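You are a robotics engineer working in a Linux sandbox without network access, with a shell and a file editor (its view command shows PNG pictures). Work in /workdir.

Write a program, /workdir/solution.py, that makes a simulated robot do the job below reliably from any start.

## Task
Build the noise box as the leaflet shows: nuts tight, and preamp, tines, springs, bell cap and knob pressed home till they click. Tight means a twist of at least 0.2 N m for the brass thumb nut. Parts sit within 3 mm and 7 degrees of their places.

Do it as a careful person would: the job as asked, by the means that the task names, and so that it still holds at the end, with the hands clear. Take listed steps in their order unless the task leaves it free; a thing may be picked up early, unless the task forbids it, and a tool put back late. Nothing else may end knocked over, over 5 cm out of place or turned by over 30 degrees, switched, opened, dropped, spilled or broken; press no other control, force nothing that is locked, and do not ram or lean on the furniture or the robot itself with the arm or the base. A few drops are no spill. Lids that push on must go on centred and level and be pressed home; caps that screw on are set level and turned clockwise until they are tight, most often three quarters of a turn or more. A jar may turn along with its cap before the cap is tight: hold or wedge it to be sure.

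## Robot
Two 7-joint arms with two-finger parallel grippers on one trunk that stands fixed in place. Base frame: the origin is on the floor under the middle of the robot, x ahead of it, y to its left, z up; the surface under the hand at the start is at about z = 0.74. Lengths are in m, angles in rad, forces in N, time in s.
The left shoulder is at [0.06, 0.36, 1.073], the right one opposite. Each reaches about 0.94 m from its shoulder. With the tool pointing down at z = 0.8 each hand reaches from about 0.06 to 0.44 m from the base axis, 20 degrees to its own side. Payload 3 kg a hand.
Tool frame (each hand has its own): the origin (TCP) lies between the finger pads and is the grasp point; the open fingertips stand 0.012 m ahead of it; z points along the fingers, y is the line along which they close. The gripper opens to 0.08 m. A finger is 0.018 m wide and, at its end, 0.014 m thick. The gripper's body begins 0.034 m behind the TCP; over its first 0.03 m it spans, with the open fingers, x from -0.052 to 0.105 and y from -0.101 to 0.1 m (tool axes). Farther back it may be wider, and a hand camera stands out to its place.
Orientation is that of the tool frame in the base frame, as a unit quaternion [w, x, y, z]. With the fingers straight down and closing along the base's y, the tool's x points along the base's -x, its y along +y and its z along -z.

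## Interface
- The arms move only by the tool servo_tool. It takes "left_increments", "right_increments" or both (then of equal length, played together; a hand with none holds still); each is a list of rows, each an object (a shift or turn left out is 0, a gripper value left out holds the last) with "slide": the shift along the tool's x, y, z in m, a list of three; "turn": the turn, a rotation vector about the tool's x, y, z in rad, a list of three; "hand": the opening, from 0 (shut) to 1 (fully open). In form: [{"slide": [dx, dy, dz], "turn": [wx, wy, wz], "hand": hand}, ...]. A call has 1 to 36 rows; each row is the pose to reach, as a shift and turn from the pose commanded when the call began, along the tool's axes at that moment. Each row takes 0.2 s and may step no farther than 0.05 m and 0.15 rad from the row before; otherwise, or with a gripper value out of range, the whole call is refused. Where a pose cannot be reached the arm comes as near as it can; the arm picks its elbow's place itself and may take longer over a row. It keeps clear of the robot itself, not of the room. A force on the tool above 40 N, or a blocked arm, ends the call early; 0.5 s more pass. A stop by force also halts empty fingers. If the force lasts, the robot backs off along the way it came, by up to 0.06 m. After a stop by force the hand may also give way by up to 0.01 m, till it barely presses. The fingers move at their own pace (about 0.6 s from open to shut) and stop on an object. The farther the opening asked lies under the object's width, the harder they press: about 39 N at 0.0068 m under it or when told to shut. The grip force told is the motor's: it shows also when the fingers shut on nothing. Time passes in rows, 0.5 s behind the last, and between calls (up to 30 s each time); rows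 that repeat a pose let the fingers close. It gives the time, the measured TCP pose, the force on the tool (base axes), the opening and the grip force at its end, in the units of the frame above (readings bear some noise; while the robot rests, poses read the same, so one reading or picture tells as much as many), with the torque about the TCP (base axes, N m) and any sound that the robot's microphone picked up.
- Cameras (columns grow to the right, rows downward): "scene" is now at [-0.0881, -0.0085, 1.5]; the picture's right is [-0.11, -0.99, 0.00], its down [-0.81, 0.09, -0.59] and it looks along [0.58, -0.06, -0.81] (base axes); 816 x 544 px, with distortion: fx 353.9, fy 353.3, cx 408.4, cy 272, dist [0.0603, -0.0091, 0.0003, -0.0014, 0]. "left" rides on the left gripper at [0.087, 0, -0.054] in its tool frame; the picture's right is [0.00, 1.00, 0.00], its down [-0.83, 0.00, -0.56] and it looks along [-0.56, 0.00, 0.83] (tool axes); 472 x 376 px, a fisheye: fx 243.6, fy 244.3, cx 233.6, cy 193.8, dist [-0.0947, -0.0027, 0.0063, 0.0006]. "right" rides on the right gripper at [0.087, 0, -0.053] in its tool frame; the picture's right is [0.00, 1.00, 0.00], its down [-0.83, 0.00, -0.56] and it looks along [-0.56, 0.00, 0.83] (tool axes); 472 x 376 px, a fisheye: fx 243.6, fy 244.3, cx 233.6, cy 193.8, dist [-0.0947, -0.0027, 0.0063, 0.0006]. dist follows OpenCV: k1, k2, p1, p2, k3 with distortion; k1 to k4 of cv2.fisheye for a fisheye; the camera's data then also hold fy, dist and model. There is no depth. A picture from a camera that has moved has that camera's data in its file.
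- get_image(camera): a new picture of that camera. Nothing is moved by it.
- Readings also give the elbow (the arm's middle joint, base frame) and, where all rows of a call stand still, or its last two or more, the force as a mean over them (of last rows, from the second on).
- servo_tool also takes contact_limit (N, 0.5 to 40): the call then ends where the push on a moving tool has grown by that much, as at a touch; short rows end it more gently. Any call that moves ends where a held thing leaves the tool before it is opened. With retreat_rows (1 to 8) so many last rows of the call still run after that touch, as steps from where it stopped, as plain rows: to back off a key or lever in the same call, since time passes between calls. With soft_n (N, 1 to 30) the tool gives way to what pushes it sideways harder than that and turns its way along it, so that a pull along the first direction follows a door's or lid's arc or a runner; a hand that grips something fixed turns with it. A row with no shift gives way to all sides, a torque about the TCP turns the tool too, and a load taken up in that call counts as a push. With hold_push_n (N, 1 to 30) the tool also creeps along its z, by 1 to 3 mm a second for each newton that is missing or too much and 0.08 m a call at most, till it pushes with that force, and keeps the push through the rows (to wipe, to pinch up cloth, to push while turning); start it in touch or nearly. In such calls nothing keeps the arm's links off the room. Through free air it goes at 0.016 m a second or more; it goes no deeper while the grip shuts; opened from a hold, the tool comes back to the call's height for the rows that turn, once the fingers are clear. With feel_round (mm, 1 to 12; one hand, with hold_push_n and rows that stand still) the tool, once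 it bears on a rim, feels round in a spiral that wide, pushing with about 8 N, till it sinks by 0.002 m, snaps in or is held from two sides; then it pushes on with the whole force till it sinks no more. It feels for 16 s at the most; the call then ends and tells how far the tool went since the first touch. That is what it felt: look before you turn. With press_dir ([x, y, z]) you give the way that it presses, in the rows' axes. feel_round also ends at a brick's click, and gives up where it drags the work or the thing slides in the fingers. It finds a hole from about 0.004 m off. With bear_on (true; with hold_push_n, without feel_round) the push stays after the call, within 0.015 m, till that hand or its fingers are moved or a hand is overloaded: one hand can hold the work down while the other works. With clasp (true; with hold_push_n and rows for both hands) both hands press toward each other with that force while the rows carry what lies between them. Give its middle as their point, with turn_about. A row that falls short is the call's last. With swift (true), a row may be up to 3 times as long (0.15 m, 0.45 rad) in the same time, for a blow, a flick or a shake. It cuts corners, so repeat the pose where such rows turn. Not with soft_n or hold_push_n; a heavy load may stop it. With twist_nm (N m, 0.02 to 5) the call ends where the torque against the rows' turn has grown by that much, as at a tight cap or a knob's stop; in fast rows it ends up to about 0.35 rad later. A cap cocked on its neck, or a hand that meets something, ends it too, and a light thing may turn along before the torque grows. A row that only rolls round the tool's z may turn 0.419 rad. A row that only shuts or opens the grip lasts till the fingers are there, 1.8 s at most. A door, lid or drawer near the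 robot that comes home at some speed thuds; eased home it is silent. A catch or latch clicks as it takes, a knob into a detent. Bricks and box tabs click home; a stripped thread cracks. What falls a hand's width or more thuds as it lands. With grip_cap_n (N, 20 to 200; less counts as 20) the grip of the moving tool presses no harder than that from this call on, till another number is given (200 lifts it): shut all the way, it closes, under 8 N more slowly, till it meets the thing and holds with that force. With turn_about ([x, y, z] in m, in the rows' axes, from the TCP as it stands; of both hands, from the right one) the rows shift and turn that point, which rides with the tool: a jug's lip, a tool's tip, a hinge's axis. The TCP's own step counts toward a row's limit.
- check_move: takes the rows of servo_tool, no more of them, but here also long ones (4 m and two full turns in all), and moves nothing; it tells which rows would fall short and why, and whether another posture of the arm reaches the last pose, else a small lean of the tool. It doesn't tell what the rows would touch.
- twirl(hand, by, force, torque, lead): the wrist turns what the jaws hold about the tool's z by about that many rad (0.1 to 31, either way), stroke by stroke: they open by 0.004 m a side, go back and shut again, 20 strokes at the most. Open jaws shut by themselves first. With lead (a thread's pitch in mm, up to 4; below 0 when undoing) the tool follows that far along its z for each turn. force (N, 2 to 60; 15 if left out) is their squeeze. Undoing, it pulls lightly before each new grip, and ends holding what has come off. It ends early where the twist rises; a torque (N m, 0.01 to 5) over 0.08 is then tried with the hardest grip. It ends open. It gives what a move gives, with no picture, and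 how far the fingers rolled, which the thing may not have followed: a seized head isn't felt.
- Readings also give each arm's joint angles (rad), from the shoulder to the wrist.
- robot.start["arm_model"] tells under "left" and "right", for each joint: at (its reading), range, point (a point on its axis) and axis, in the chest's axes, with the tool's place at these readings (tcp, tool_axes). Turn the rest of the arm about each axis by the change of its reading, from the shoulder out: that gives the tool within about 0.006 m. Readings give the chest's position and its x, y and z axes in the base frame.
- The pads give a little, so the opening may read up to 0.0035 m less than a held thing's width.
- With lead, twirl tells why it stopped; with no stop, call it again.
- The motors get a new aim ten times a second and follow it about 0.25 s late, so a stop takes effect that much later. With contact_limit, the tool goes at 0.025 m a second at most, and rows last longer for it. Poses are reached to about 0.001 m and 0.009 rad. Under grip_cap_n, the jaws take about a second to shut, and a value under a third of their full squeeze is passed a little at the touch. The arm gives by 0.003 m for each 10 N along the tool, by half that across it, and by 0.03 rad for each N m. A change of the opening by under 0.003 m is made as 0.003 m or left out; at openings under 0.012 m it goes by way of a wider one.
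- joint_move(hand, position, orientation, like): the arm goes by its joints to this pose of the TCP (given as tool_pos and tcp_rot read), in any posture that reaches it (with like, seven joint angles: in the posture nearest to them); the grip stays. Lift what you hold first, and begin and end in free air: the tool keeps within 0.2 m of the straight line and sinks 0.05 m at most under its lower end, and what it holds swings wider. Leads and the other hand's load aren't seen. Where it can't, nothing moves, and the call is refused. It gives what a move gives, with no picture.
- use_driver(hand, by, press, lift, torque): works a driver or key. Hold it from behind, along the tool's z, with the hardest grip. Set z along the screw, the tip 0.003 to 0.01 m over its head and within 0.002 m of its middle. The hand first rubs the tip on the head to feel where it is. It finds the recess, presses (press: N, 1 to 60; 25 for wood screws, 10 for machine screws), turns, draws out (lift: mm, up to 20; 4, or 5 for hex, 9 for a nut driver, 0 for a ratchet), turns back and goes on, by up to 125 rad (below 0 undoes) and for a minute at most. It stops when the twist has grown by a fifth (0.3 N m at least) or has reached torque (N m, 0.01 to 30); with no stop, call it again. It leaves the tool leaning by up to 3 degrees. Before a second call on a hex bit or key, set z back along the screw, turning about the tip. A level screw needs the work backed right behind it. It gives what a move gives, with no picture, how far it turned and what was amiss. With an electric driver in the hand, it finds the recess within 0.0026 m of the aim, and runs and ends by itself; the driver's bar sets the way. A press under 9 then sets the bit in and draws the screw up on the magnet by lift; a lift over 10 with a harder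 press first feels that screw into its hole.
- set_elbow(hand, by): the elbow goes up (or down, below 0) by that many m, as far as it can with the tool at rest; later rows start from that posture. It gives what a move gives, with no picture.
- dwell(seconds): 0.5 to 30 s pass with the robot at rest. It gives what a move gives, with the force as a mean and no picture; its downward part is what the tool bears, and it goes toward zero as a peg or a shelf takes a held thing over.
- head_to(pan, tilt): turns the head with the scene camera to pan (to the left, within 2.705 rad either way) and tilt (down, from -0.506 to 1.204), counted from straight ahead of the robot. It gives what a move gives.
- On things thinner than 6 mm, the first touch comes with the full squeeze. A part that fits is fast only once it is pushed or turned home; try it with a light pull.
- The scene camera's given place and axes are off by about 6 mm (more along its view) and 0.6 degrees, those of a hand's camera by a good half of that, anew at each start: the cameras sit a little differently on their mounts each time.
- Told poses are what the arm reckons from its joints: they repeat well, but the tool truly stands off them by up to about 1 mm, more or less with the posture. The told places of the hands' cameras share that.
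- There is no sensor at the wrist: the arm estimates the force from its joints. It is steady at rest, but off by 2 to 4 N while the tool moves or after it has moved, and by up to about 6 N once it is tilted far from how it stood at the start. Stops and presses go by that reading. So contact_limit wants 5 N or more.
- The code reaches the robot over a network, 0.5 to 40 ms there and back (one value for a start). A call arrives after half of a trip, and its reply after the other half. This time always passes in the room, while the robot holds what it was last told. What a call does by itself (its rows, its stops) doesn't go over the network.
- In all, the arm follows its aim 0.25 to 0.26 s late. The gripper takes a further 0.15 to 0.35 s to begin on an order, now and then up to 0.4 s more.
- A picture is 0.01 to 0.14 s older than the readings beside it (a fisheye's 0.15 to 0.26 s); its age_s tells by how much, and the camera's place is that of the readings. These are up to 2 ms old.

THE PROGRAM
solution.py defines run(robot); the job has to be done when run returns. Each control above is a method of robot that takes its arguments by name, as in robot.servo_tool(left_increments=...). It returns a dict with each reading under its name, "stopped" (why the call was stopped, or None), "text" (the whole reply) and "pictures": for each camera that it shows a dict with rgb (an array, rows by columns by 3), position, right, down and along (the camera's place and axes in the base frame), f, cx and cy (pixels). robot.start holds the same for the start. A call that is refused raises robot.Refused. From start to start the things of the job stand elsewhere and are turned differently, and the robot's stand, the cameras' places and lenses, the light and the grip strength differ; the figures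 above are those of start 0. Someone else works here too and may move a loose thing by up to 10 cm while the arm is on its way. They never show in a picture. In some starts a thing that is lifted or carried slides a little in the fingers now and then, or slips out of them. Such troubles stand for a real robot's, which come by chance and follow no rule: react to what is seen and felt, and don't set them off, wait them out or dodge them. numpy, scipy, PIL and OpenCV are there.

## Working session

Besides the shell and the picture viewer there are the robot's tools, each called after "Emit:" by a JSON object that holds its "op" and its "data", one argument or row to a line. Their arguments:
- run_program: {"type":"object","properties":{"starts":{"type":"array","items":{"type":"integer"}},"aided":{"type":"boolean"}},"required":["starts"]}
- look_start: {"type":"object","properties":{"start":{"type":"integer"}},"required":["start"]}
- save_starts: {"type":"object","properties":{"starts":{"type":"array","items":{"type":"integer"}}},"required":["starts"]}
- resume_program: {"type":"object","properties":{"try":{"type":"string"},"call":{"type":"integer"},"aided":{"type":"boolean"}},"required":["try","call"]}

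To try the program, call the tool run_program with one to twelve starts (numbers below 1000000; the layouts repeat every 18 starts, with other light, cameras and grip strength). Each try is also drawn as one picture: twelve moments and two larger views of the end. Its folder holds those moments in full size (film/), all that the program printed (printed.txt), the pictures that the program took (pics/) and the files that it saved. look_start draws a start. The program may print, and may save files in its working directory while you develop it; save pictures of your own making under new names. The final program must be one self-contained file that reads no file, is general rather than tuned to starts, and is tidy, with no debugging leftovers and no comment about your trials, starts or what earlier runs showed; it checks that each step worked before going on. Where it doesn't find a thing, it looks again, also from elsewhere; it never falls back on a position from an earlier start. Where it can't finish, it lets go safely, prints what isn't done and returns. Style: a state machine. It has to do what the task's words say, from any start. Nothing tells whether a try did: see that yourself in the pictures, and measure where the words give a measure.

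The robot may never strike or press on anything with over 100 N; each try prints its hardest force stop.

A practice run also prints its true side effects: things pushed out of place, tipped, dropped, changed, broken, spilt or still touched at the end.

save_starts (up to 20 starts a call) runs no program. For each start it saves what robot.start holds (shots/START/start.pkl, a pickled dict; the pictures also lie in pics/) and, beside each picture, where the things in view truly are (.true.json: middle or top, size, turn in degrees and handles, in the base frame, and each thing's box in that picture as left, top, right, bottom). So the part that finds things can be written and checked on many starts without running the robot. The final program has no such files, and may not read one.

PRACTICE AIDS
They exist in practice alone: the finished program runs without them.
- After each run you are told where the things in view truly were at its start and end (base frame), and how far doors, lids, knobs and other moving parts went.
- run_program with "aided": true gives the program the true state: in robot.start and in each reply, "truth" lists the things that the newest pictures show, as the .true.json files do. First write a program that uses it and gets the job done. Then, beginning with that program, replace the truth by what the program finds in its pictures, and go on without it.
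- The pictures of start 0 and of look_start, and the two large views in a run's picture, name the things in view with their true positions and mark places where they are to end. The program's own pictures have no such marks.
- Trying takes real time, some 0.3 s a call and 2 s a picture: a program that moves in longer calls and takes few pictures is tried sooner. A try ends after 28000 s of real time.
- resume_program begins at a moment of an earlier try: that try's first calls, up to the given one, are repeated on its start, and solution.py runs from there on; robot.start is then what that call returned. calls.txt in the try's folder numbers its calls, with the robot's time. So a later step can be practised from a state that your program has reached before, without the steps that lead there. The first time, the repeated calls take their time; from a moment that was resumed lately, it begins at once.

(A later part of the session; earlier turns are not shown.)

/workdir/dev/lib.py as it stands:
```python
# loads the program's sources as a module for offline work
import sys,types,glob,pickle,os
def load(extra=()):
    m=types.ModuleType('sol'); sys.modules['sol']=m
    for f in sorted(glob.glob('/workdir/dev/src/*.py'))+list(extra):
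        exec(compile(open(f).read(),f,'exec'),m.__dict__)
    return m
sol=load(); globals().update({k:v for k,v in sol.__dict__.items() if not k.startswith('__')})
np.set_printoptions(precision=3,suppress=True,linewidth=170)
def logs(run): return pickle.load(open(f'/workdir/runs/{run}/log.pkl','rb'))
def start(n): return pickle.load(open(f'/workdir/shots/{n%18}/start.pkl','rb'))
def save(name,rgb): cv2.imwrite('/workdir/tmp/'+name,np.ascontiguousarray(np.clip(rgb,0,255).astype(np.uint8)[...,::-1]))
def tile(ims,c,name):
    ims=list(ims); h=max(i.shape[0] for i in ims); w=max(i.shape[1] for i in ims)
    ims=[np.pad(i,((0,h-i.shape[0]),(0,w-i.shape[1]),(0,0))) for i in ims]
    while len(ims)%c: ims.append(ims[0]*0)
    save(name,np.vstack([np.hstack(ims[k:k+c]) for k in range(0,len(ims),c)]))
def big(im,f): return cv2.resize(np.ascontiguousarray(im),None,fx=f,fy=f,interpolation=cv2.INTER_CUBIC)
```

Emit:
{"op": "run_program", "data": {
  "starts": [117,118,119,120,121,122,123,124,125,131],
  "aided": true
}}

```text
start 117: the program ran to its end; ended at 110 s after 104 calls; force stops 0; side effects: none; picture: runs/014_start117/film.png
truly, at the start (base frame, m): teal microphone puck middle [0.501, 0.286, 0.761], turned -164.0 degrees; block battery middle [0.518, 0.223, 0.757], turned 98.0 degrees; soundboard middle [0.682, 0.251, 0.778], turned 155.0 degrees; copper bell middle [0.417, -0.005, 0.756], turned 145.0 degrees; green preamp block middle [0.412, 0.265, 0.755], turned -124.0 degrees; brass thumb nut middle [0.408, 0.214, 0.747], turned -2.0 degrees; brass thumb nut middle [0.437, 0.127, 0.756], turned -38.0 degrees; brass thumb nut middle [0.407, 0.055, 0.747], turned -89.0 degrees; brass thumb nut middle [0.411, -0.224, 0.752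], turned -93.0 degrees; coil spring middle [0.778, -0.501, 0.75], turned 74.0 degrees; coil spring middle [0.615, -0.333, 0.778], turned -89.0 degrees; coil spring middle [0.615, -0.391, 0.778], turned -89.0 degrees; red tine middle [0.697, -0.38, 0.809], turned -95.0 degrees; orange tine middle [0.697, -0.26, 0.804], turned -92.0 degrees; yellow tine middle [0.697, -0.46, 0.799], turned -89.0 degrees; green tine middle [0.697, -0.3, 0.794], turned -94.0 degrees
truly, at the end (base frame, m): teal microphone puck middle [0.501, 0.286, 0.761], turned -164.0 degrees; block battery middle [0.518, 0.223, 0.757], turned 98.0 degrees; soundboard middle [0.682, 0.251, 0.778], turned 155.0 degrees; copper bell middle [0.417, -0.005, 0.756], turned 145.0 degrees; green preamp block middle [0.412, 0.265, 0.755], turned -124.0 degrees; brass thumb nut middle [0.408, 0.214, 0.747], turned -2.0 degrees; brass thumb nut middle [0.437, 0.127, 0.756], turned -38.0 degrees; brass thumb nut middle [0.407, 0.055, 0.747], turned -89.0 degrees; brass thumb nut middle [0.411, -0.224, 0.752], turned -93.0 degrees; coil spring middle [0.778, -0.501, 0.75], turned 74.0 degrees; coil spring middle [0.615, -0.333, 0.778], turned -89.0 degrees; coil spring middle [0.615, -0.391, 0.778], turned -89.0 degrees; red tine middle [0.697, -0.38, 0.809], turned -95.0 degrees; orange tine middle [0.697, -0.26, 0.804], turned -92.0 degrees; yellow tine middle [0.697, -0.46, 0.799], turned -89.0 degrees; green tine middle [0.697, -0.3, 0.794], turned -94.0 degrees

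start 118: the program ran to its end; ended at 117 s after 102 calls; force stops 0; side effects: none; picture: runs/014_start118/film.png
truly, at the start (base frame, m): teal microphone puck middle [0.437, -0.221, 0.761], turned -41.0 degrees; block battery middle [0.418, -0.105, 0.756], turned -28.0 degrees; soundboard middle [0.679, 0.206, 0.778], turned 67.0 degrees; copper bell middle [0.418, -0.407, 0.756], turned 122.0 degrees; green preamp block middle [0.409, 0.151, 0.755], turned 104.0 degrees; brass thumb nut middle [0.493, -0.053, 0.756], turned -91.0 degrees; brass thumb nut middle [0.408, -0.161, 0.747], turned -96.0 degrees; brass thumb nut middle [0.431, -0.03, 0.756], turned 174.0 degrees; brass thumb nut middle [0.414, -0.293, 0.749], turned -55.0 degrees; coil spring middle [0.789, -0.074, 0.749], turned -38.0 degrees; coil spring middle [0.615, -0.383, 0.778], turned -89.0 degrees; coil spring middle [0.615, -0.441, 0.778], turned -89.0 degrees; red tine middle [0.697, -0.43, 0.809], turned -95.0 degrees; orange tine middle [0.697, -0.31, 0.804], turned -92.0 degrees; yellow tine middle [0.697, -0.51, 0.799], turned -89.0 degrees; green tine middle [0.697, -0.35, 0.794], turned -94.0 degrees
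truly, at the end (base frame, m): teal microphone puck middle [0.437, -0.221, 0.761], turned -41.0 degrees; block battery middle [0.418, -0.105, 0.756], turned -28.0 degrees; soundboard middle [0.679, 0.206, 0.778], turned 67.0 degrees; copper bell middle [0.418, -0.407, 0.756], turned 122.0 degrees; green preamp block middle [0.409, 0.151, 0.755], turned 104.0 degrees; brass thumb nut middle [0.493, -0.053, 0.756], turned -91.0 degrees; brass thumb nut middle [0.408, -0.161, 0.747], turned -96.0 degrees; brass thumb nut middle [0.431, -0.03, 0.756], turned 174.0 degrees; brass thumb nut middle [0.414, -0.293, 0.749], turned -55.0 degrees; coil spring middle [0.789, -0.074, 0.749], turned -38.0 degrees; coil spring middle [0.615, -0.383, 0.778], turned -89.0 degrees; coil spring middle [0.615, -0.441, 0.778], turned -89.0 degrees; red tine middle [0.697, -0.43, 0.809], turned -95.0 degrees; orange tine middle [0.697, -0.31, 0.804], turned -92.0 degrees; yellow tine middle [0.697, -0.51, 0.799], turned -89.0 degrees; green tine middle [0.697, -0.35, 0.794], turned -94.0 degrees

start 119: the program ran to its end; ended at 132 s after 107 calls; force stops 0; side effects: none; picture: runs/014_start119/film.png
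truly, at the start (base frame, m): teal microphone puck middle [0.459, 0.204, 0.756], turned 153.0 degrees; block battery middle [0.54, 0.176, 0.757], turned 164.0 degrees; soundboard middle [0.732, 0.223, 0.778], turned 93.0 degrees; copper bell middle [0.586, -0.499, 0.756], turned -147.0 degrees; green preamp block middle [0.521, 0.297, 0.758], turned -9.0 degrees; brass thumb nut middle [0.496, -0.018, 0.756], turned 24.0 degrees; brass thumb nut middle [0.824, -0.19, 0.747], turned 98.0 degrees; brass thumb nut middle [0.456, 0.083, 0.747], turned -36.0 degrees; brass thumb nut middle [0.467, -0.315, 0.751], turned 120.0 degrees; coil spring middle [0.482, -0.462, 0.758], turned 57.0 degrees; coil spring middle [0.665, -0.333, 0.778], turned -89.0 degrees; coil spring middle [0.665, -0.391, 0.778], turned -89.0 degrees; red tine middle [0.747, -0.38, 0.809], turned -95.0 degrees; orange tine middle [0.747, -0.26, 0.804], turned -92.0 degrees; yellow tine middle [0.747, -0.46, 0.799], turned -89.0 degrees; green tine middle [0.747, -0.3, 0.794], turned -94.0 degrees
truly, at the end (base frame, m): teal microphone puck middle [0.459, 0.204, 0.756], turned 153.0 degrees; block battery middle [0.54, 0.176, 0.757], turned 164.0 degrees; soundboard middle [0.732, 0.223, 0.778], turned 93.0 degrees; copper bell middle [0.586, -0.499, 0.756], turned -147.0 degrees; green preamp block middle [0.521, 0.297, 0.758], turned -9.0 degrees; brass thumb nut middle [0.496, -0.018, 0.756], turned 24.0 degrees; brass thumb nut middle [0.824, -0.19, 0.747], turned 98.0 degrees; brass thumb nut middle [0.456, 0.083, 0.747], turned -36.0 degrees; brass thumb nut middle [0.467, -0.315, 0.751], turned 120.0 degrees; coil spring middle [0.482, -0.462, 0.758], turned 57.0 degrees; coil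 spring middle [0.665, -0.333, 0.778], turned -89.0 degrees; coil spring middle [0.665, -0.391, 0.778], turned -89.0 degrees; red tine middle [0.747, -0.38, 0.809], turned -95.0 degrees; orange tine middle [0.747, -0.26, 0.804], turned -92.0 degrees; yellow tine middle [0.747, -0.46, 0.799], turned -89.0 degrees; green tine middle [0.747, -0.3, 0.794], turned -94.0 degrees

start 120: the program ran to its end; ended at 100 s after 99 calls; force stops 0; side effects: none; picture: runs/014_start120/film.png
truly, at the start (base frame, m): teal microphone puck middle [0.476, 0.092, 0.761], turned -102.0 degrees; block battery middle [0.326, 0.156, 0.757], turned -133.0 degrees; soundboard middle [0.601, 0.172, 0.777], turned -92.0 degrees; copper bell middle [0.348, -0.222, 0.758], turned -30.0 degrees; green preamp block middle [0.316, 0.071, 0.756], turned -26.0 degrees; brass thumb nut middle [0.473, 0.232, 0.756], turned 30.0 degrees; brass thumb nut middle [0.3, -0.347, 0.747], turned -173.0 degrees; brass thumb nut middle [0.329, -0.003, 0.756], turned -28.0 degrees; brass thumb nut middle [0.316, -0.474, 0.75], turned -72.0 degrees; coil spring middle [0.375, -0.424, 0.759], turned -143.0 degrees; coil spring middle [0.515, -0.383, 0.778], turned -89.0 degrees; coil spring middle [0.515, -0.441, 0.778], turned -89.0 degrees; red tine middle [0.597, -0.43, 0.809], turned -95.0 degrees; orange tine middle [0.597, -0.31, 0.804], turned -92.0 degrees; yellow tine middle [0.597, -0.51, 0.799], turned -89.0 degrees; green tine middle [0.597, -0.35, 0.794], turned -94.0 degrees
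truly, at the end (base frame, m): teal microphone puck middle [0.476, 0.092, 0.761], turned -102.0 degrees; block battery middle [0.326, 0.156, 0.757], turned -133.0 degrees; soundboard middle [0.601, 0.172, 0.777], turned -92.0 degrees; copper bell middle [0.348, -0.222, 0.758], turned -30.0 degrees; green preamp block middle [0.316, 0.071, 0.756], turned -26.0 degrees; brass thumb nut middle [0.473, 0.232, 0.756], turned 30.0 degrees; brass thumb nut middle [0.3, -0.347, 0.747], turned -173.0 degrees; brass thumb nut middle [0.329, -0.003, 0.756], turned -28.0 degrees; brass thumb nut middle [0.316, -0.474, 0.75], turned -72.0 degrees; coil spring middle [0.375, -0.424, 0.759], turned -143.0 degrees; coil spring middle [0.515, -0.383, 0.778], turned -89.0 degrees; coil spring middle [0.515, -0.441, 0.778], turned -89.0 degrees; red tine middle [0.597, -0.43, 0.809], turned -95.0 degrees; orange tine middle [0.597, -0.31, 0.804], turned -92.0 degrees; yellow tine middle [0.597, -0.51, 0.799], turned -89.0 degrees; green tine middle [0.597, -0.35, 0.794], turned -94.0 degrees

start 121: the program ran to its end; ended at 107 s after 102 calls; force stops 0; side effects: none; picture: runs/014_start121/film.png
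truly, at the start (base frame, m): teal microphone puck middle [0.435, 0.076, 0.761], turned -122.0 degrees; block battery middle [0.539, 0.201, 0.757], turned -29.0 degrees; soundboard middle [0.65, 0.128, 0.778], turned -91.0 degrees; copper bell middle [0.41, -0.387, 0.754], turned -114.0 degrees; green preamp block middle [0.539, 0.086, 0.758], turned -45.0 degrees; brass thumb nut middle [0.442, -0.226, 0.756], turned 31.0 degrees; brass thumb nut middle [0.436, 0.013, 0.756], turned -76.0 degrees; brass thumb nut middle [0.449, 0.132, 0.756], turned -104.0 degrees; brass thumb nut middle [0.398, -0.294, 0.747], turned 29.0 degrees; coil spring middle [0.614, -0.513, 0.759], turned 172.0 degrees; coil spring middle [0.615, -0.383, 0.778], turned -89.0 degrees; coil spring middle [0.615, -0.441, 0.778], turned -89.0 degrees; red tine middle [0.697, -0.43, 0.809], turned -95.0 degrees; orange tine middle [0.697, -0.31, 0.804], turned -92.0 degrees; yellow tine middle [0.697, -0.51, 0.799], turned -89.0 degrees; green tine middle [0.697, -0.35, 0.794], turned -94.0 degrees
truly, at the end (base frame, m): teal microphone puck middle [0.435, 0.076, 0.761], turned -122.0 degrees; block battery middle [0.539, 0.201, 0.757], turned -29.0 degrees; soundboard middle [0.65, 0.128, 0.778], turned -91.0 degrees; copper bell middle [0.41, -0.387, 0.754], turned -114.0 degrees; green preamp block middle [0.539, 0.086, 0.758], turned -45.0 degrees; brass thumb nut middle [0.442, -0.226, 0.756], turned 31.0 degrees; brass thumb nut middle [0.436, 0.013, 0.756], turned -76.0 degrees; brass thumb nut middle [0.449, 0.132, 0.756], turned -104.0 degrees; brass thumb nut middle [0.398, -0.294, 0.747], turned 29.0 degrees; coil spring middle [0.614, -0.513, 0.759], turned 172.0 degrees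; coil spring middle [0.615, -0.383, 0.778], turned -89.0 degrees; coil spring middle [0.615, -0.441, 0.778], turned -89.0 degrees; red tine middle [0.697, -0.43, 0.809], turned -95.0 degrees; orange tine middle [0.697, -0.31, 0.804], turned -92.0 degrees; yellow tine middle [0.697, -0.51, 0.799], turned -89.0 degrees; green tine middle [0.697, -0.35, 0.794], turned -94.0 degrees

start 122: the program ran to its end; ended at 111 s after 108 calls; force stops 0; side effects: none; picture: runs/014_start122/film.png
truly, at the start (base frame, m): teal microphone puck middle [0.396, 0.302, 0.761], turned -81.0 degrees; block battery middle [0.332, 0.01, 0.757], turned -174.0 degrees; soundboard middle [0.545, 0.247, 0.778], turned 107.0 degrees; copper bell middle [0.344, -0.369, 0.758], turned 47.0 degrees; green preamp block middle [0.394, 0.245, 0.758], turned -172.0 degrees; brass thumb nut middle [0.379, 0.153, 0.756], turned 119.0 degrees; brass thumb nut middle [0.677, -0.204, 0.747], turned -121.0 degrees; brass thumb nut middle [0.453, -0.356, 0.756], turned 176.0 degrees; brass thumb nut middle [0.72, -0.361, 0.747], turned -63.0 degrees; coil spring middle [0.678, -0.48, 0.749], turned -76.0 degrees; coil spring middle [0.515, -0.333, 0.778], turned -89.0 degrees; coil spring middle [0.515, -0.391, 0.778], turned -89.0 degrees; red tine middle [0.597, -0.38, 0.809], turned -95.0 degrees; orange tine middle [0.597, -0.26, 0.804], turned -92.0 degrees; yellow tine middle [0.597, -0.46, 0.799], turned -89.0 degrees; green tine middle [0.597, -0.3, 0.794], turned -94.0 degrees
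truly, at the end (base frame, m): teal microphone puck middle [0.396, 0.302, 0.761], turned -81.0 degrees; block battery middle [0.332, 0.01, 0.757], turned -174.0 degrees; soundboard middle [0.545, 0.247, 0.778], turned 107.0 degrees; copper bell middle [0.344, -0.369, 0.758], turned 47.0 degrees; green preamp block middle [0.394, 0.245, 0.758], turned -172.0 degrees; brass thumb nut middle [0.379, 0.153, 0.756], turned 119.0 degrees; brass thumb nut middle [0.677, -0.204, 0.747], turned -121.0 degrees; brass thumb nut middle [0.453, -0.356, 0.756], turned 176.0 degrees; brass thumb nut middle [0.72, -0.361, 0.747], turned -63.0 degrees; coil spring middle [0.678, -0.48, 0.749], turned -76.0 degrees; coil spring middle [0.515, -0.333, 0.778], turned -89.0 degrees; coil spring middle [0.515, -0.391, 0.778], turned -89.0 degrees; red tine middle [0.597, -0.38, 0.809], turned -95.0 degrees; orange tine middle [0.597, -0.26, 0.804], turned -92.0 degrees; yellow tine middle [0.597, -0.46, 0.799], turned -89.0 degrees; green tine middle [0.597, -0.3, 0.794], turned -94.0 degrees

start 123: the program ran to its end; ended at 93 s after 98 calls; force stops 0; side effects: none; picture: runs/014_start123/film.png
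truly, at the start (base frame, m): teal microphone puck middle [0.302, -0.278, 0.761], turned 72.0 degrees; block battery middle [0.426, 0.112, 0.757], turned -174.0 degrees; soundboard middle [0.485, 0.223, 0.777], turned -179.0 degrees; copper bell middle [0.492, -0.502, 0.758], turned -63.0 degrees; green preamp block middle [0.282, -0.199, 0.758], turned -137.0 degrees; brass thumb nut middle [0.263, -0.017, 0.749], turned 80.0 degrees; brass thumb nut middle [0.396, -0.419, 0.756], turned -59.0 degrees; brass thumb nut middle [0.29, -0.337, 0.756], turned -148.0 degrees; brass thumb nut middle [0.287, 0.109, 0.756], turned -76.0 degrees; coil spring middle [0.349, -0.447, 0.759], turned 120.0 degrees; coil spring middle [0.465, -0.383, 0.778], turned -89.0 degrees; coil spring middle [0.465, -0.441, 0.778], turned -89.0 degrees; red tine middle [0.547, -0.43, 0.809], turned -95.0 degrees; orange tine middle [0.547, -0.31, 0.804], turned -92.0 degrees; yellow tine middle [0.547, -0.51, 0.799], turned -89.0 degrees; green tine middle [0.547, -0.35, 0.794], turned -94.0 degrees
truly, at the end (base frame, m): teal microphone puck middle [0.302, -0.278, 0.761], turned 72.0 degrees; block battery middle [0.426, 0.112, 0.757], turned -174.0 degrees; soundboard middle [0.485, 0.223, 0.777], turned -179.0 degrees; copper bell middle [0.492, -0.502, 0.758], turned -63.0 degrees; green preamp block middle [0.282, -0.199, 0.758], turned -137.0 degrees; brass thumb nut middle [0.263, -0.017, 0.749], turned 80.0 degrees; brass thumb nut middle [0.396, -0.419, 0.756], turned -59.0 degrees; brass thumb nut middle [0.29, -0.337, 0.756], turned -148.0 degrees; brass thumb nut middle [0.287, 0.109, 0.756], turned -76.0 degrees; coil spring middle [0.349, -0.447, 0.759], turned 120.0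 degrees; coil spring middle [0.465, -0.383, 0.778], turned -89.0 degrees; coil spring middle [0.465, -0.441, 0.778], turned -89.0 degrees; red tine middle [0.547, -0.43, 0.809], turned -95.0 degrees; orange tine middle [0.547, -0.31, 0.804], turned -92.0 degrees; yellow tine middle [0.547, -0.51, 0.799], turned -89.0 degrees; green tine middle [0.547, -0.35, 0.794], turned -94.0 degrees
teal microphone puck trouble the left arm finds no way
green preamp block trouble the left arm finds no way

start 124: the program ran to its end; ended at 101 s after 98 calls; force stops 0; side effects: none; picture: runs/014_start124/film.png
truly, at the start (base frame, m): teal microphone puck middle [0.293, -0.032, 0.761], turned 152.0 degrees; block battery middle [0.257, 0.209, 0.753], turned -71.0 degrees; soundboard middle [0.517, 0.246, 0.778], turned 92.0 degrees; copper bell middle [0.258, -0.213, 0.754], turned 106.0 degrees; green preamp block middle [0.378, 0.143, 0.758], turned -152.0 degrees; brass thumb nut middle [0.649, -0.03, 0.747], turned -137.0 degrees; brass thumb nut middle [0.309, -0.383, 0.756], turned 174.0 degrees; brass thumb nut middle [0.257, 0.094, 0.747], turned -159.0 degrees; brass thumb nut middle [0.409, -0.327, 0.756], turned -16.0 degrees; coil spring middle [0.637, 0.043, 0.749], turned -148.0 degrees; coil spring middle [0.465, -0.333, 0.778], turned -89.0 degrees; coil spring middle [0.465, -0.391, 0.778], turned -89.0 degrees; red tine middle [0.547, -0.38, 0.809], turned -95.0 degrees; orange tine middle [0.547, -0.26, 0.804], turned -92.0 degrees; yellow tine middle [0.547, -0.46, 0.799], turned -89.0 degrees; green tine middle [0.547, -0.3, 0.794], turned -94.0 degrees
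truly, at the end (base frame, m): teal microphone puck middle [0.293, -0.032, 0.761], turned 152.0 degrees; block battery middle [0.257, 0.209, 0.753], turned -71.0 degrees; soundboard middle [0.517, 0.246, 0.778], turned 92.0 degrees; copper bell middle [0.258, -0.213, 0.754], turned 106.0 degrees; green preamp block middle [0.378, 0.143, 0.758], turned -152.0 degrees; brass thumb nut middle [0.649, -0.03, 0.747], turned -137.0 degrees; brass thumb nut middle [0.309, -0.383, 0.756], turned 174.0 degrees; brass thumb nut middle [0.257, 0.094, 0.747], turned -159.0 degrees; brass thumb nut middle [0.409, -0.327, 0.756], turned -16.0 degrees; coil spring middle [0.637, 0.043, 0.749], turned -148.0 degrees; coil spring middle [0.465, -0.333, 0.778], turned -89.0 degrees; coil spring middle [0.465, -0.391, 0.778], turned -89.0 degrees; red tine middle [0.547, -0.38, 0.809], turned -95.0 degrees; orange tine middle [0.547, -0.26, 0.804], turned -92.0 degrees; yellow tine middle [0.547, -0.46, 0.799], turned -89.0 degrees; green tine middle [0.547, -0.3, 0.794], turned -94.0 degrees
copper bell trouble the left arm finds no way

start 125: the program ran to its end; ended at 112 s after 104 calls; force stops 0; side effects: none; picture: runs/014_start125/film.png
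truly, at the start (base frame, m): teal microphone puck middle [0.523, 0.274, 0.761], turned -51.0 degrees; block battery middle [0.542, 0.12, 0.757], turned 177.0 degrees; soundboard middle [0.665, 0.278, 0.777], turned -94.0 degrees; copper bell middle [0.738, -0.539, 0.749], turned -178.0 degrees; green preamp block middle [0.426, 0.207, 0.758], turned 35.0 degrees; brass thumb nut middle [0.413, 0.156, 0.749], turned -180.0 degrees; brass thumb nut middle [0.417, -0.176, 0.751], turned 56.0 degrees; brass thumb nut middle [0.411, -0.3, 0.747], turned 57.0 degrees; brass thumb nut middle [0.457, -0.334, 0.756], turned -76.0 degrees; coil spring middle [0.624, -0.469, 0.758], turned -79.0 degrees; coil spring middle [0.615, -0.333, 0.778], turned -89.0 degrees; coil spring middle [0.615, -0.391, 0.778], turned -89.0 degrees; red tine middle [0.697, -0.38, 0.809], turned -95.0 degrees; orange tine middle [0.697, -0.26, 0.804], turned -92.0 degrees; yellow tine middle [0.697, -0.46, 0.799], turned -89.0 degrees; green tine middle [0.697, -0.3, 0.794], turned -94.0 degrees
truly, at the end (base frame, m): teal microphone puck middle [0.523, 0.274, 0.761], turned -51.0 degrees; block battery middle [0.542, 0.12, 0.757], turned 177.0 degrees; soundboard middle [0.665, 0.278, 0.777], turned -94.0 degrees; copper bell middle [0.738, -0.539, 0.749], turned -178.0 degrees; green preamp block middle [0.426, 0.207, 0.758], turned 35.0 degrees; brass thumb nut middle [0.413, 0.156, 0.749], turned -180.0 degrees; brass thumb nut middle [0.417, -0.176, 0.751], turned 56.0 degrees; brass thumb nut middle [0.411, -0.3, 0.747], turned 57.0 degrees; brass thumb nut middle [0.457, -0.334, 0.756], turned -76.0 degrees; coil spring middle [0.624, -0.469, 0.758], turned -79.0 degrees; coil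 spring middle [0.615, -0.333, 0.778], turned -89.0 degrees; coil spring middle [0.615, -0.391, 0.778], turned -89.0 degrees; red tine middle [0.697, -0.38, 0.809], turned -95.0 degrees; orange tine middle [0.697, -0.26, 0.804], turned -92.0 degrees; yellow tine middle [0.697, -0.46, 0.799], turned -89.0 degrees; green tine middle [0.697, -0.3, 0.794], turned -94.0 degrees

start 131: the program ran to its end; ended at 101 s after 100 calls; force stops 0; side effects: none; picture: runs/014_start131/film.png
truly, at the start (base frame, m): teal microphone puck middle [0.253, 0.199, 0.752], turned 91.0 degrees; block battery middle [0.314, 0.241, 0.757], turned 67.0 degrees; soundboard middle [0.483, 0.266, 0.778], turned 67.0 degrees; copper bell middle [0.293, -0.467, 0.758], turned 130.0 degrees; green preamp block middle [0.27, -0.036, 0.757], turned -62.0 degrees; brass thumb nut middle [0.441, -0.281, 0.756], turned 72.0 degrees; brass thumb nut middle [0.25, -0.325, 0.747], turned 150.0 degrees; brass thumb nut middle [0.298, -0.379, 0.756], turned -5.0 degrees; brass thumb nut middle [0.265, -0.117, 0.749], turned 23.0 degrees; coil spring middle [0.294, -0.196, 0.759], turned 17.0 degrees; coil spring middle [0.465, -0.333, 0.778], turned -89.0 degrees; coil spring middle [0.465, -0.391, 0.778], turned -89.0 degrees; red tine middle [0.547, -0.38, 0.809], turned -95.0 degrees; orange tine middle [0.547, -0.26, 0.804], turned -92.0 degrees; yellow tine middle [0.547, -0.46, 0.799], turned -89.0 degrees; green tine middle [0.547, -0.3, 0.794], turned -94.0 degrees
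truly, at the end (base frame, m): teal microphone puck middle [0.253, 0.199, 0.752], turned 91.0 degrees; block battery middle [0.314, 0.241, 0.757], turned 67.0 degrees; soundboard middle [0.483, 0.266, 0.778], turned 67.0 degrees; copper bell middle [0.293, -0.467, 0.758], turned 130.0 degrees; green preamp block middle [0.27, -0.036, 0.757], turned -62.0 degrees; brass thumb nut middle [0.441, -0.281, 0.756], turned 72.0 degrees; brass thumb nut middle [0.25, -0.325, 0.747], turned 150.0 degrees; brass thumb nut middle [0.298, -0.379, 0.756], turned -5.0 degrees; brass thumb nut middle [0.265, -0.117, 0.749], turned 23.0 degrees; coil spring middle [0.294, -0.196, 0.759], turned 17.0 degrees; coil spring middle [0.465, -0.333, 0.778], turned -89.0 degrees; coil spring middle [0.465, -0.391, 0.778], turned -89.0 degrees; red tine middle [0.547, -0.38, 0.809], turned -95.0 degrees; orange tine middle [0.547, -0.26, 0.804], turned -92.0 degrees; yellow tine middle [0.547, -0.46, 0.799], turned -89.0 degrees; green tine middle [0.547, -0.3, 0.794], turned -94.0 degrees
brass thumb nut trouble the left arm falls short
coil spring trouble the left arm finds no way
```

```bash
cd /workdir
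cat >> dev/lib.py <<'E'
RUNS={s:f'013_start{s}' for s in range(108,117)}; RUNS.update({s:f'014_start{s}' for s in [*range(117,126),131]})
E
cd dev && python3 - <<'E'
from lib import *
ims=[]
for s in (108,117):
    l=[l for l in logs(RUNS[s]) if l['tag']=='leaflet'][0]; ims.append(big(l['picture']['rgb'][::-1,::-1][60:330,90:390],2.6))
tile(ims,2,'a.png')
ims=[]
for s in RUNS:
    l=[l for l in logs(RUNS[s]) if l['tag']=='survey'][4]; ims.append(cv2.resize(l['picture']['rgb'][::-1,::-1],None,fx=0.68,fy=0.68,interpolation=cv2.INTER_AREA))
tile(ims,5,'b.png')
E
```

```text
(no output)
```

View /workdir/tmp/a.png

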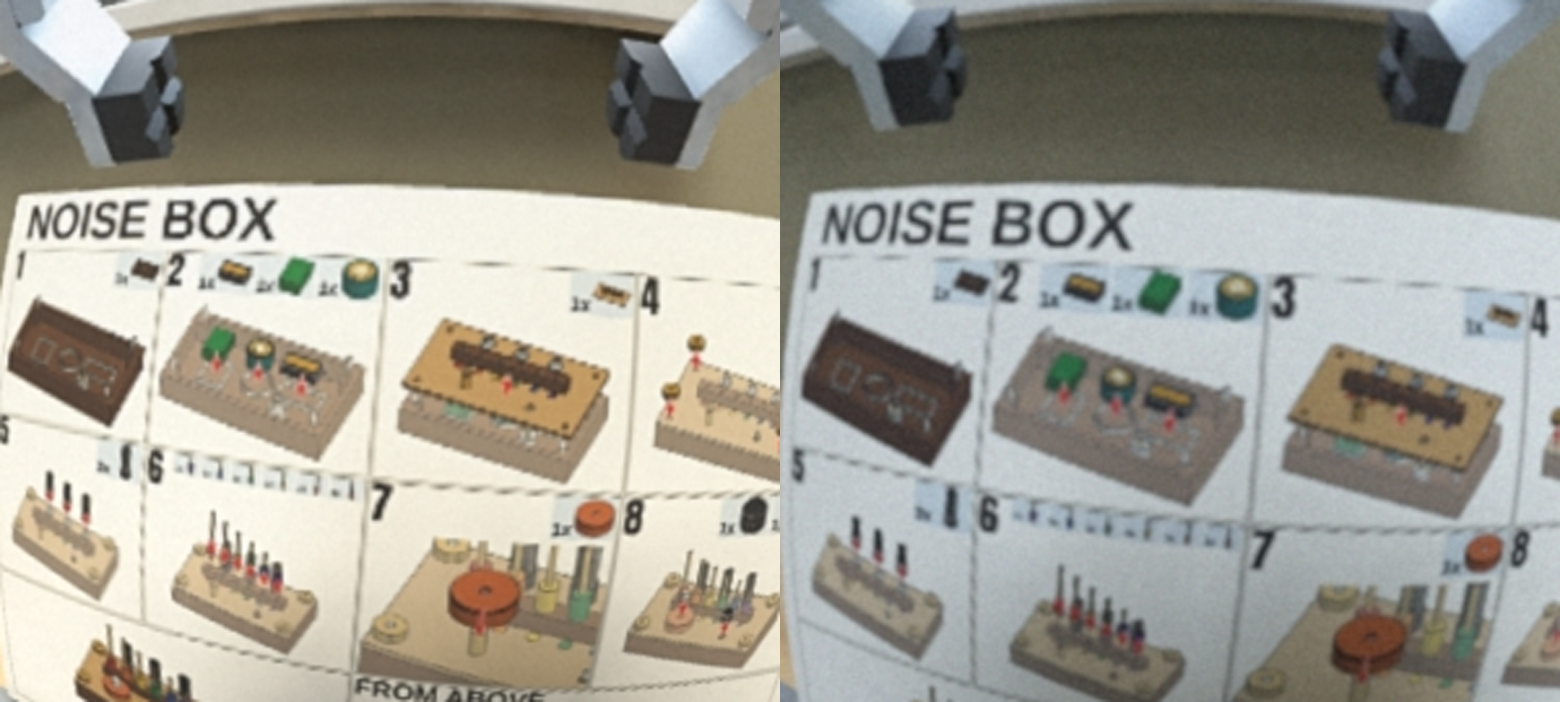

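View /workdir/tmp/b.png

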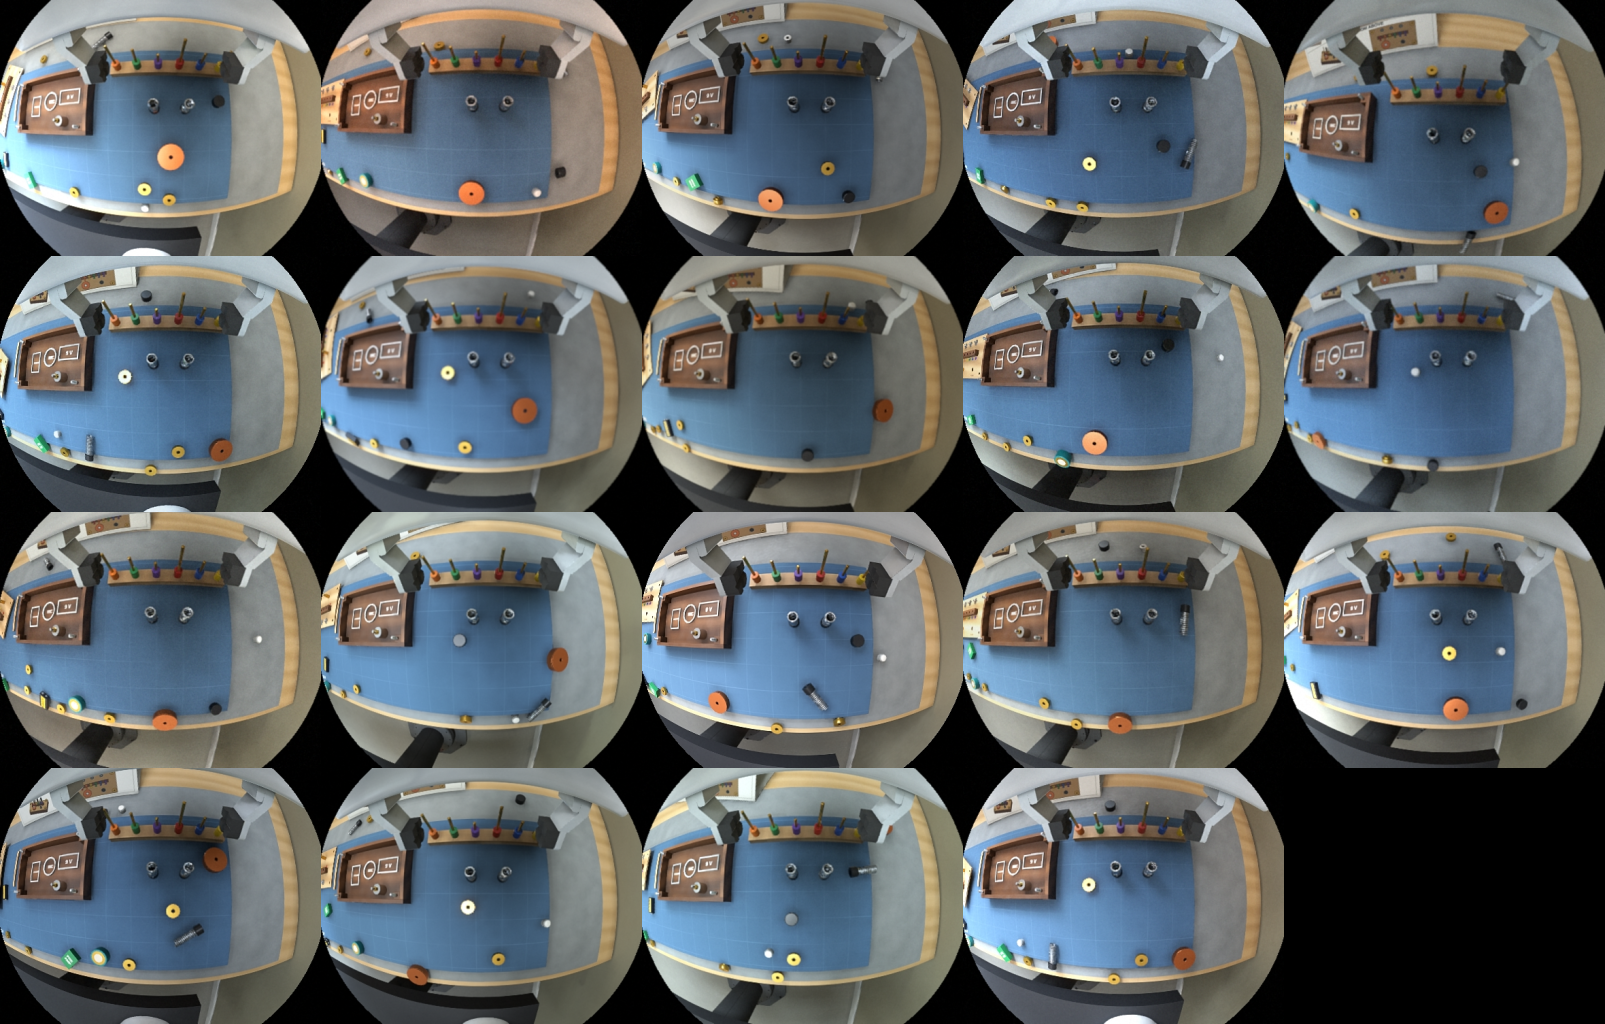

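```bash
cd /workdir/dev && python3 - <<'E'
from lib import *
L=logs(RUNS[108]); print([ (k,type(v).__name__) for k,v in L[0]['picture'].items()]); print(L[0]['picture'].get('age_s'))
print(L[-1]['truth'][0]); print(L[-1]['truth'][5])
for s in RUNS:
    L=logs(RUNS[s]); print(s,[round(l['picture'].get('age_s',0),2) for l in L[:3]],sum(l['tag']=='survey' for l in L),sum(l['tag']=='calib' for l in L),len(L),end=' | ')
ims=[]
for l in logs(RUNS[109]):
    if l['tag'] in('survey','calib'): ims.append(cv2.resize(l['picture']['rgb'][::-1,::-1],None,fx=0.8,fy=0.8,interpolation=cv2.INTER_AREA))
tile(ims,4,'b.png')
E
```

```text
[('position', 'ndarray'), ('right', 'ndarray'), ('down', 'ndarray'), ('along', 'ndarray'), ('f', 'float'), ('cx', 'float'), ('cy', 'float'), ('fy', 'float'), ('dist', 'ndarray'), ('model', 'str'), ('age_s', 'float'), ('rgb', 'ndarray')]
0.215
{'name': 'teal microphone puck', 'centre': [0.29, 0.179, 0.761], 'size': [0.036, 0.036, 0.024], 'yaw': 25.0, 'tilt': 0, 'foot_top_z': [0.749, 0.773]}
{'name': 'brass thumb nut', 'centre': [0.285, -0.204, 0.756], 'size': [0.025, 0.025, 0.014], 'yaw': -92.0, 'tilt': 0, 'foot_top_z': [0.749, 0.763]}
108 [0.21, 0.22, 0.21] 6 10 47 | 109 [0.23, 0.23, 0.23] 6 10 47 | 110 [0.19, 0.19, 0.19] 6 10 47 | 111 [0.2, 0.21, 0.2] 6 10 43 | 112 [0.16, 0.17, 0.17] 6 10 47 | 113 [0.2, 0.18, 0.2] 6 10 25 | 114 [0.23, 0.25, 0.24] 6 10 47 | 115 [0.24, 0.26, 0.25] 6 10 37 | 116 [0.17, 0.17, 0.18] 6 10 47 | 117 [0.22, 0.22, 0.22] 6 10 47 | 118 [0.23, 0.24, 0.24] 6 10 47 | 119 [0.21, 0.22, 0.2] 6 10 47 | 120 [0.17, 0.16, 0.18] 6 10 47 | 121 [0.18, 0.18, 0.17] 6 10 47 | 122 [0.23, 0.22, 0.21] 6 10 47 | 123 [0.19, 0.18, 0.19] 6 10 43 | 124 [0.23, 0.23, 0.22] 6 10 45 | 125 [0.25, 0.23, 0.23] 6 10 47 | 131 [0.2, 0.2, 0.2] 6 10 44 | 
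```

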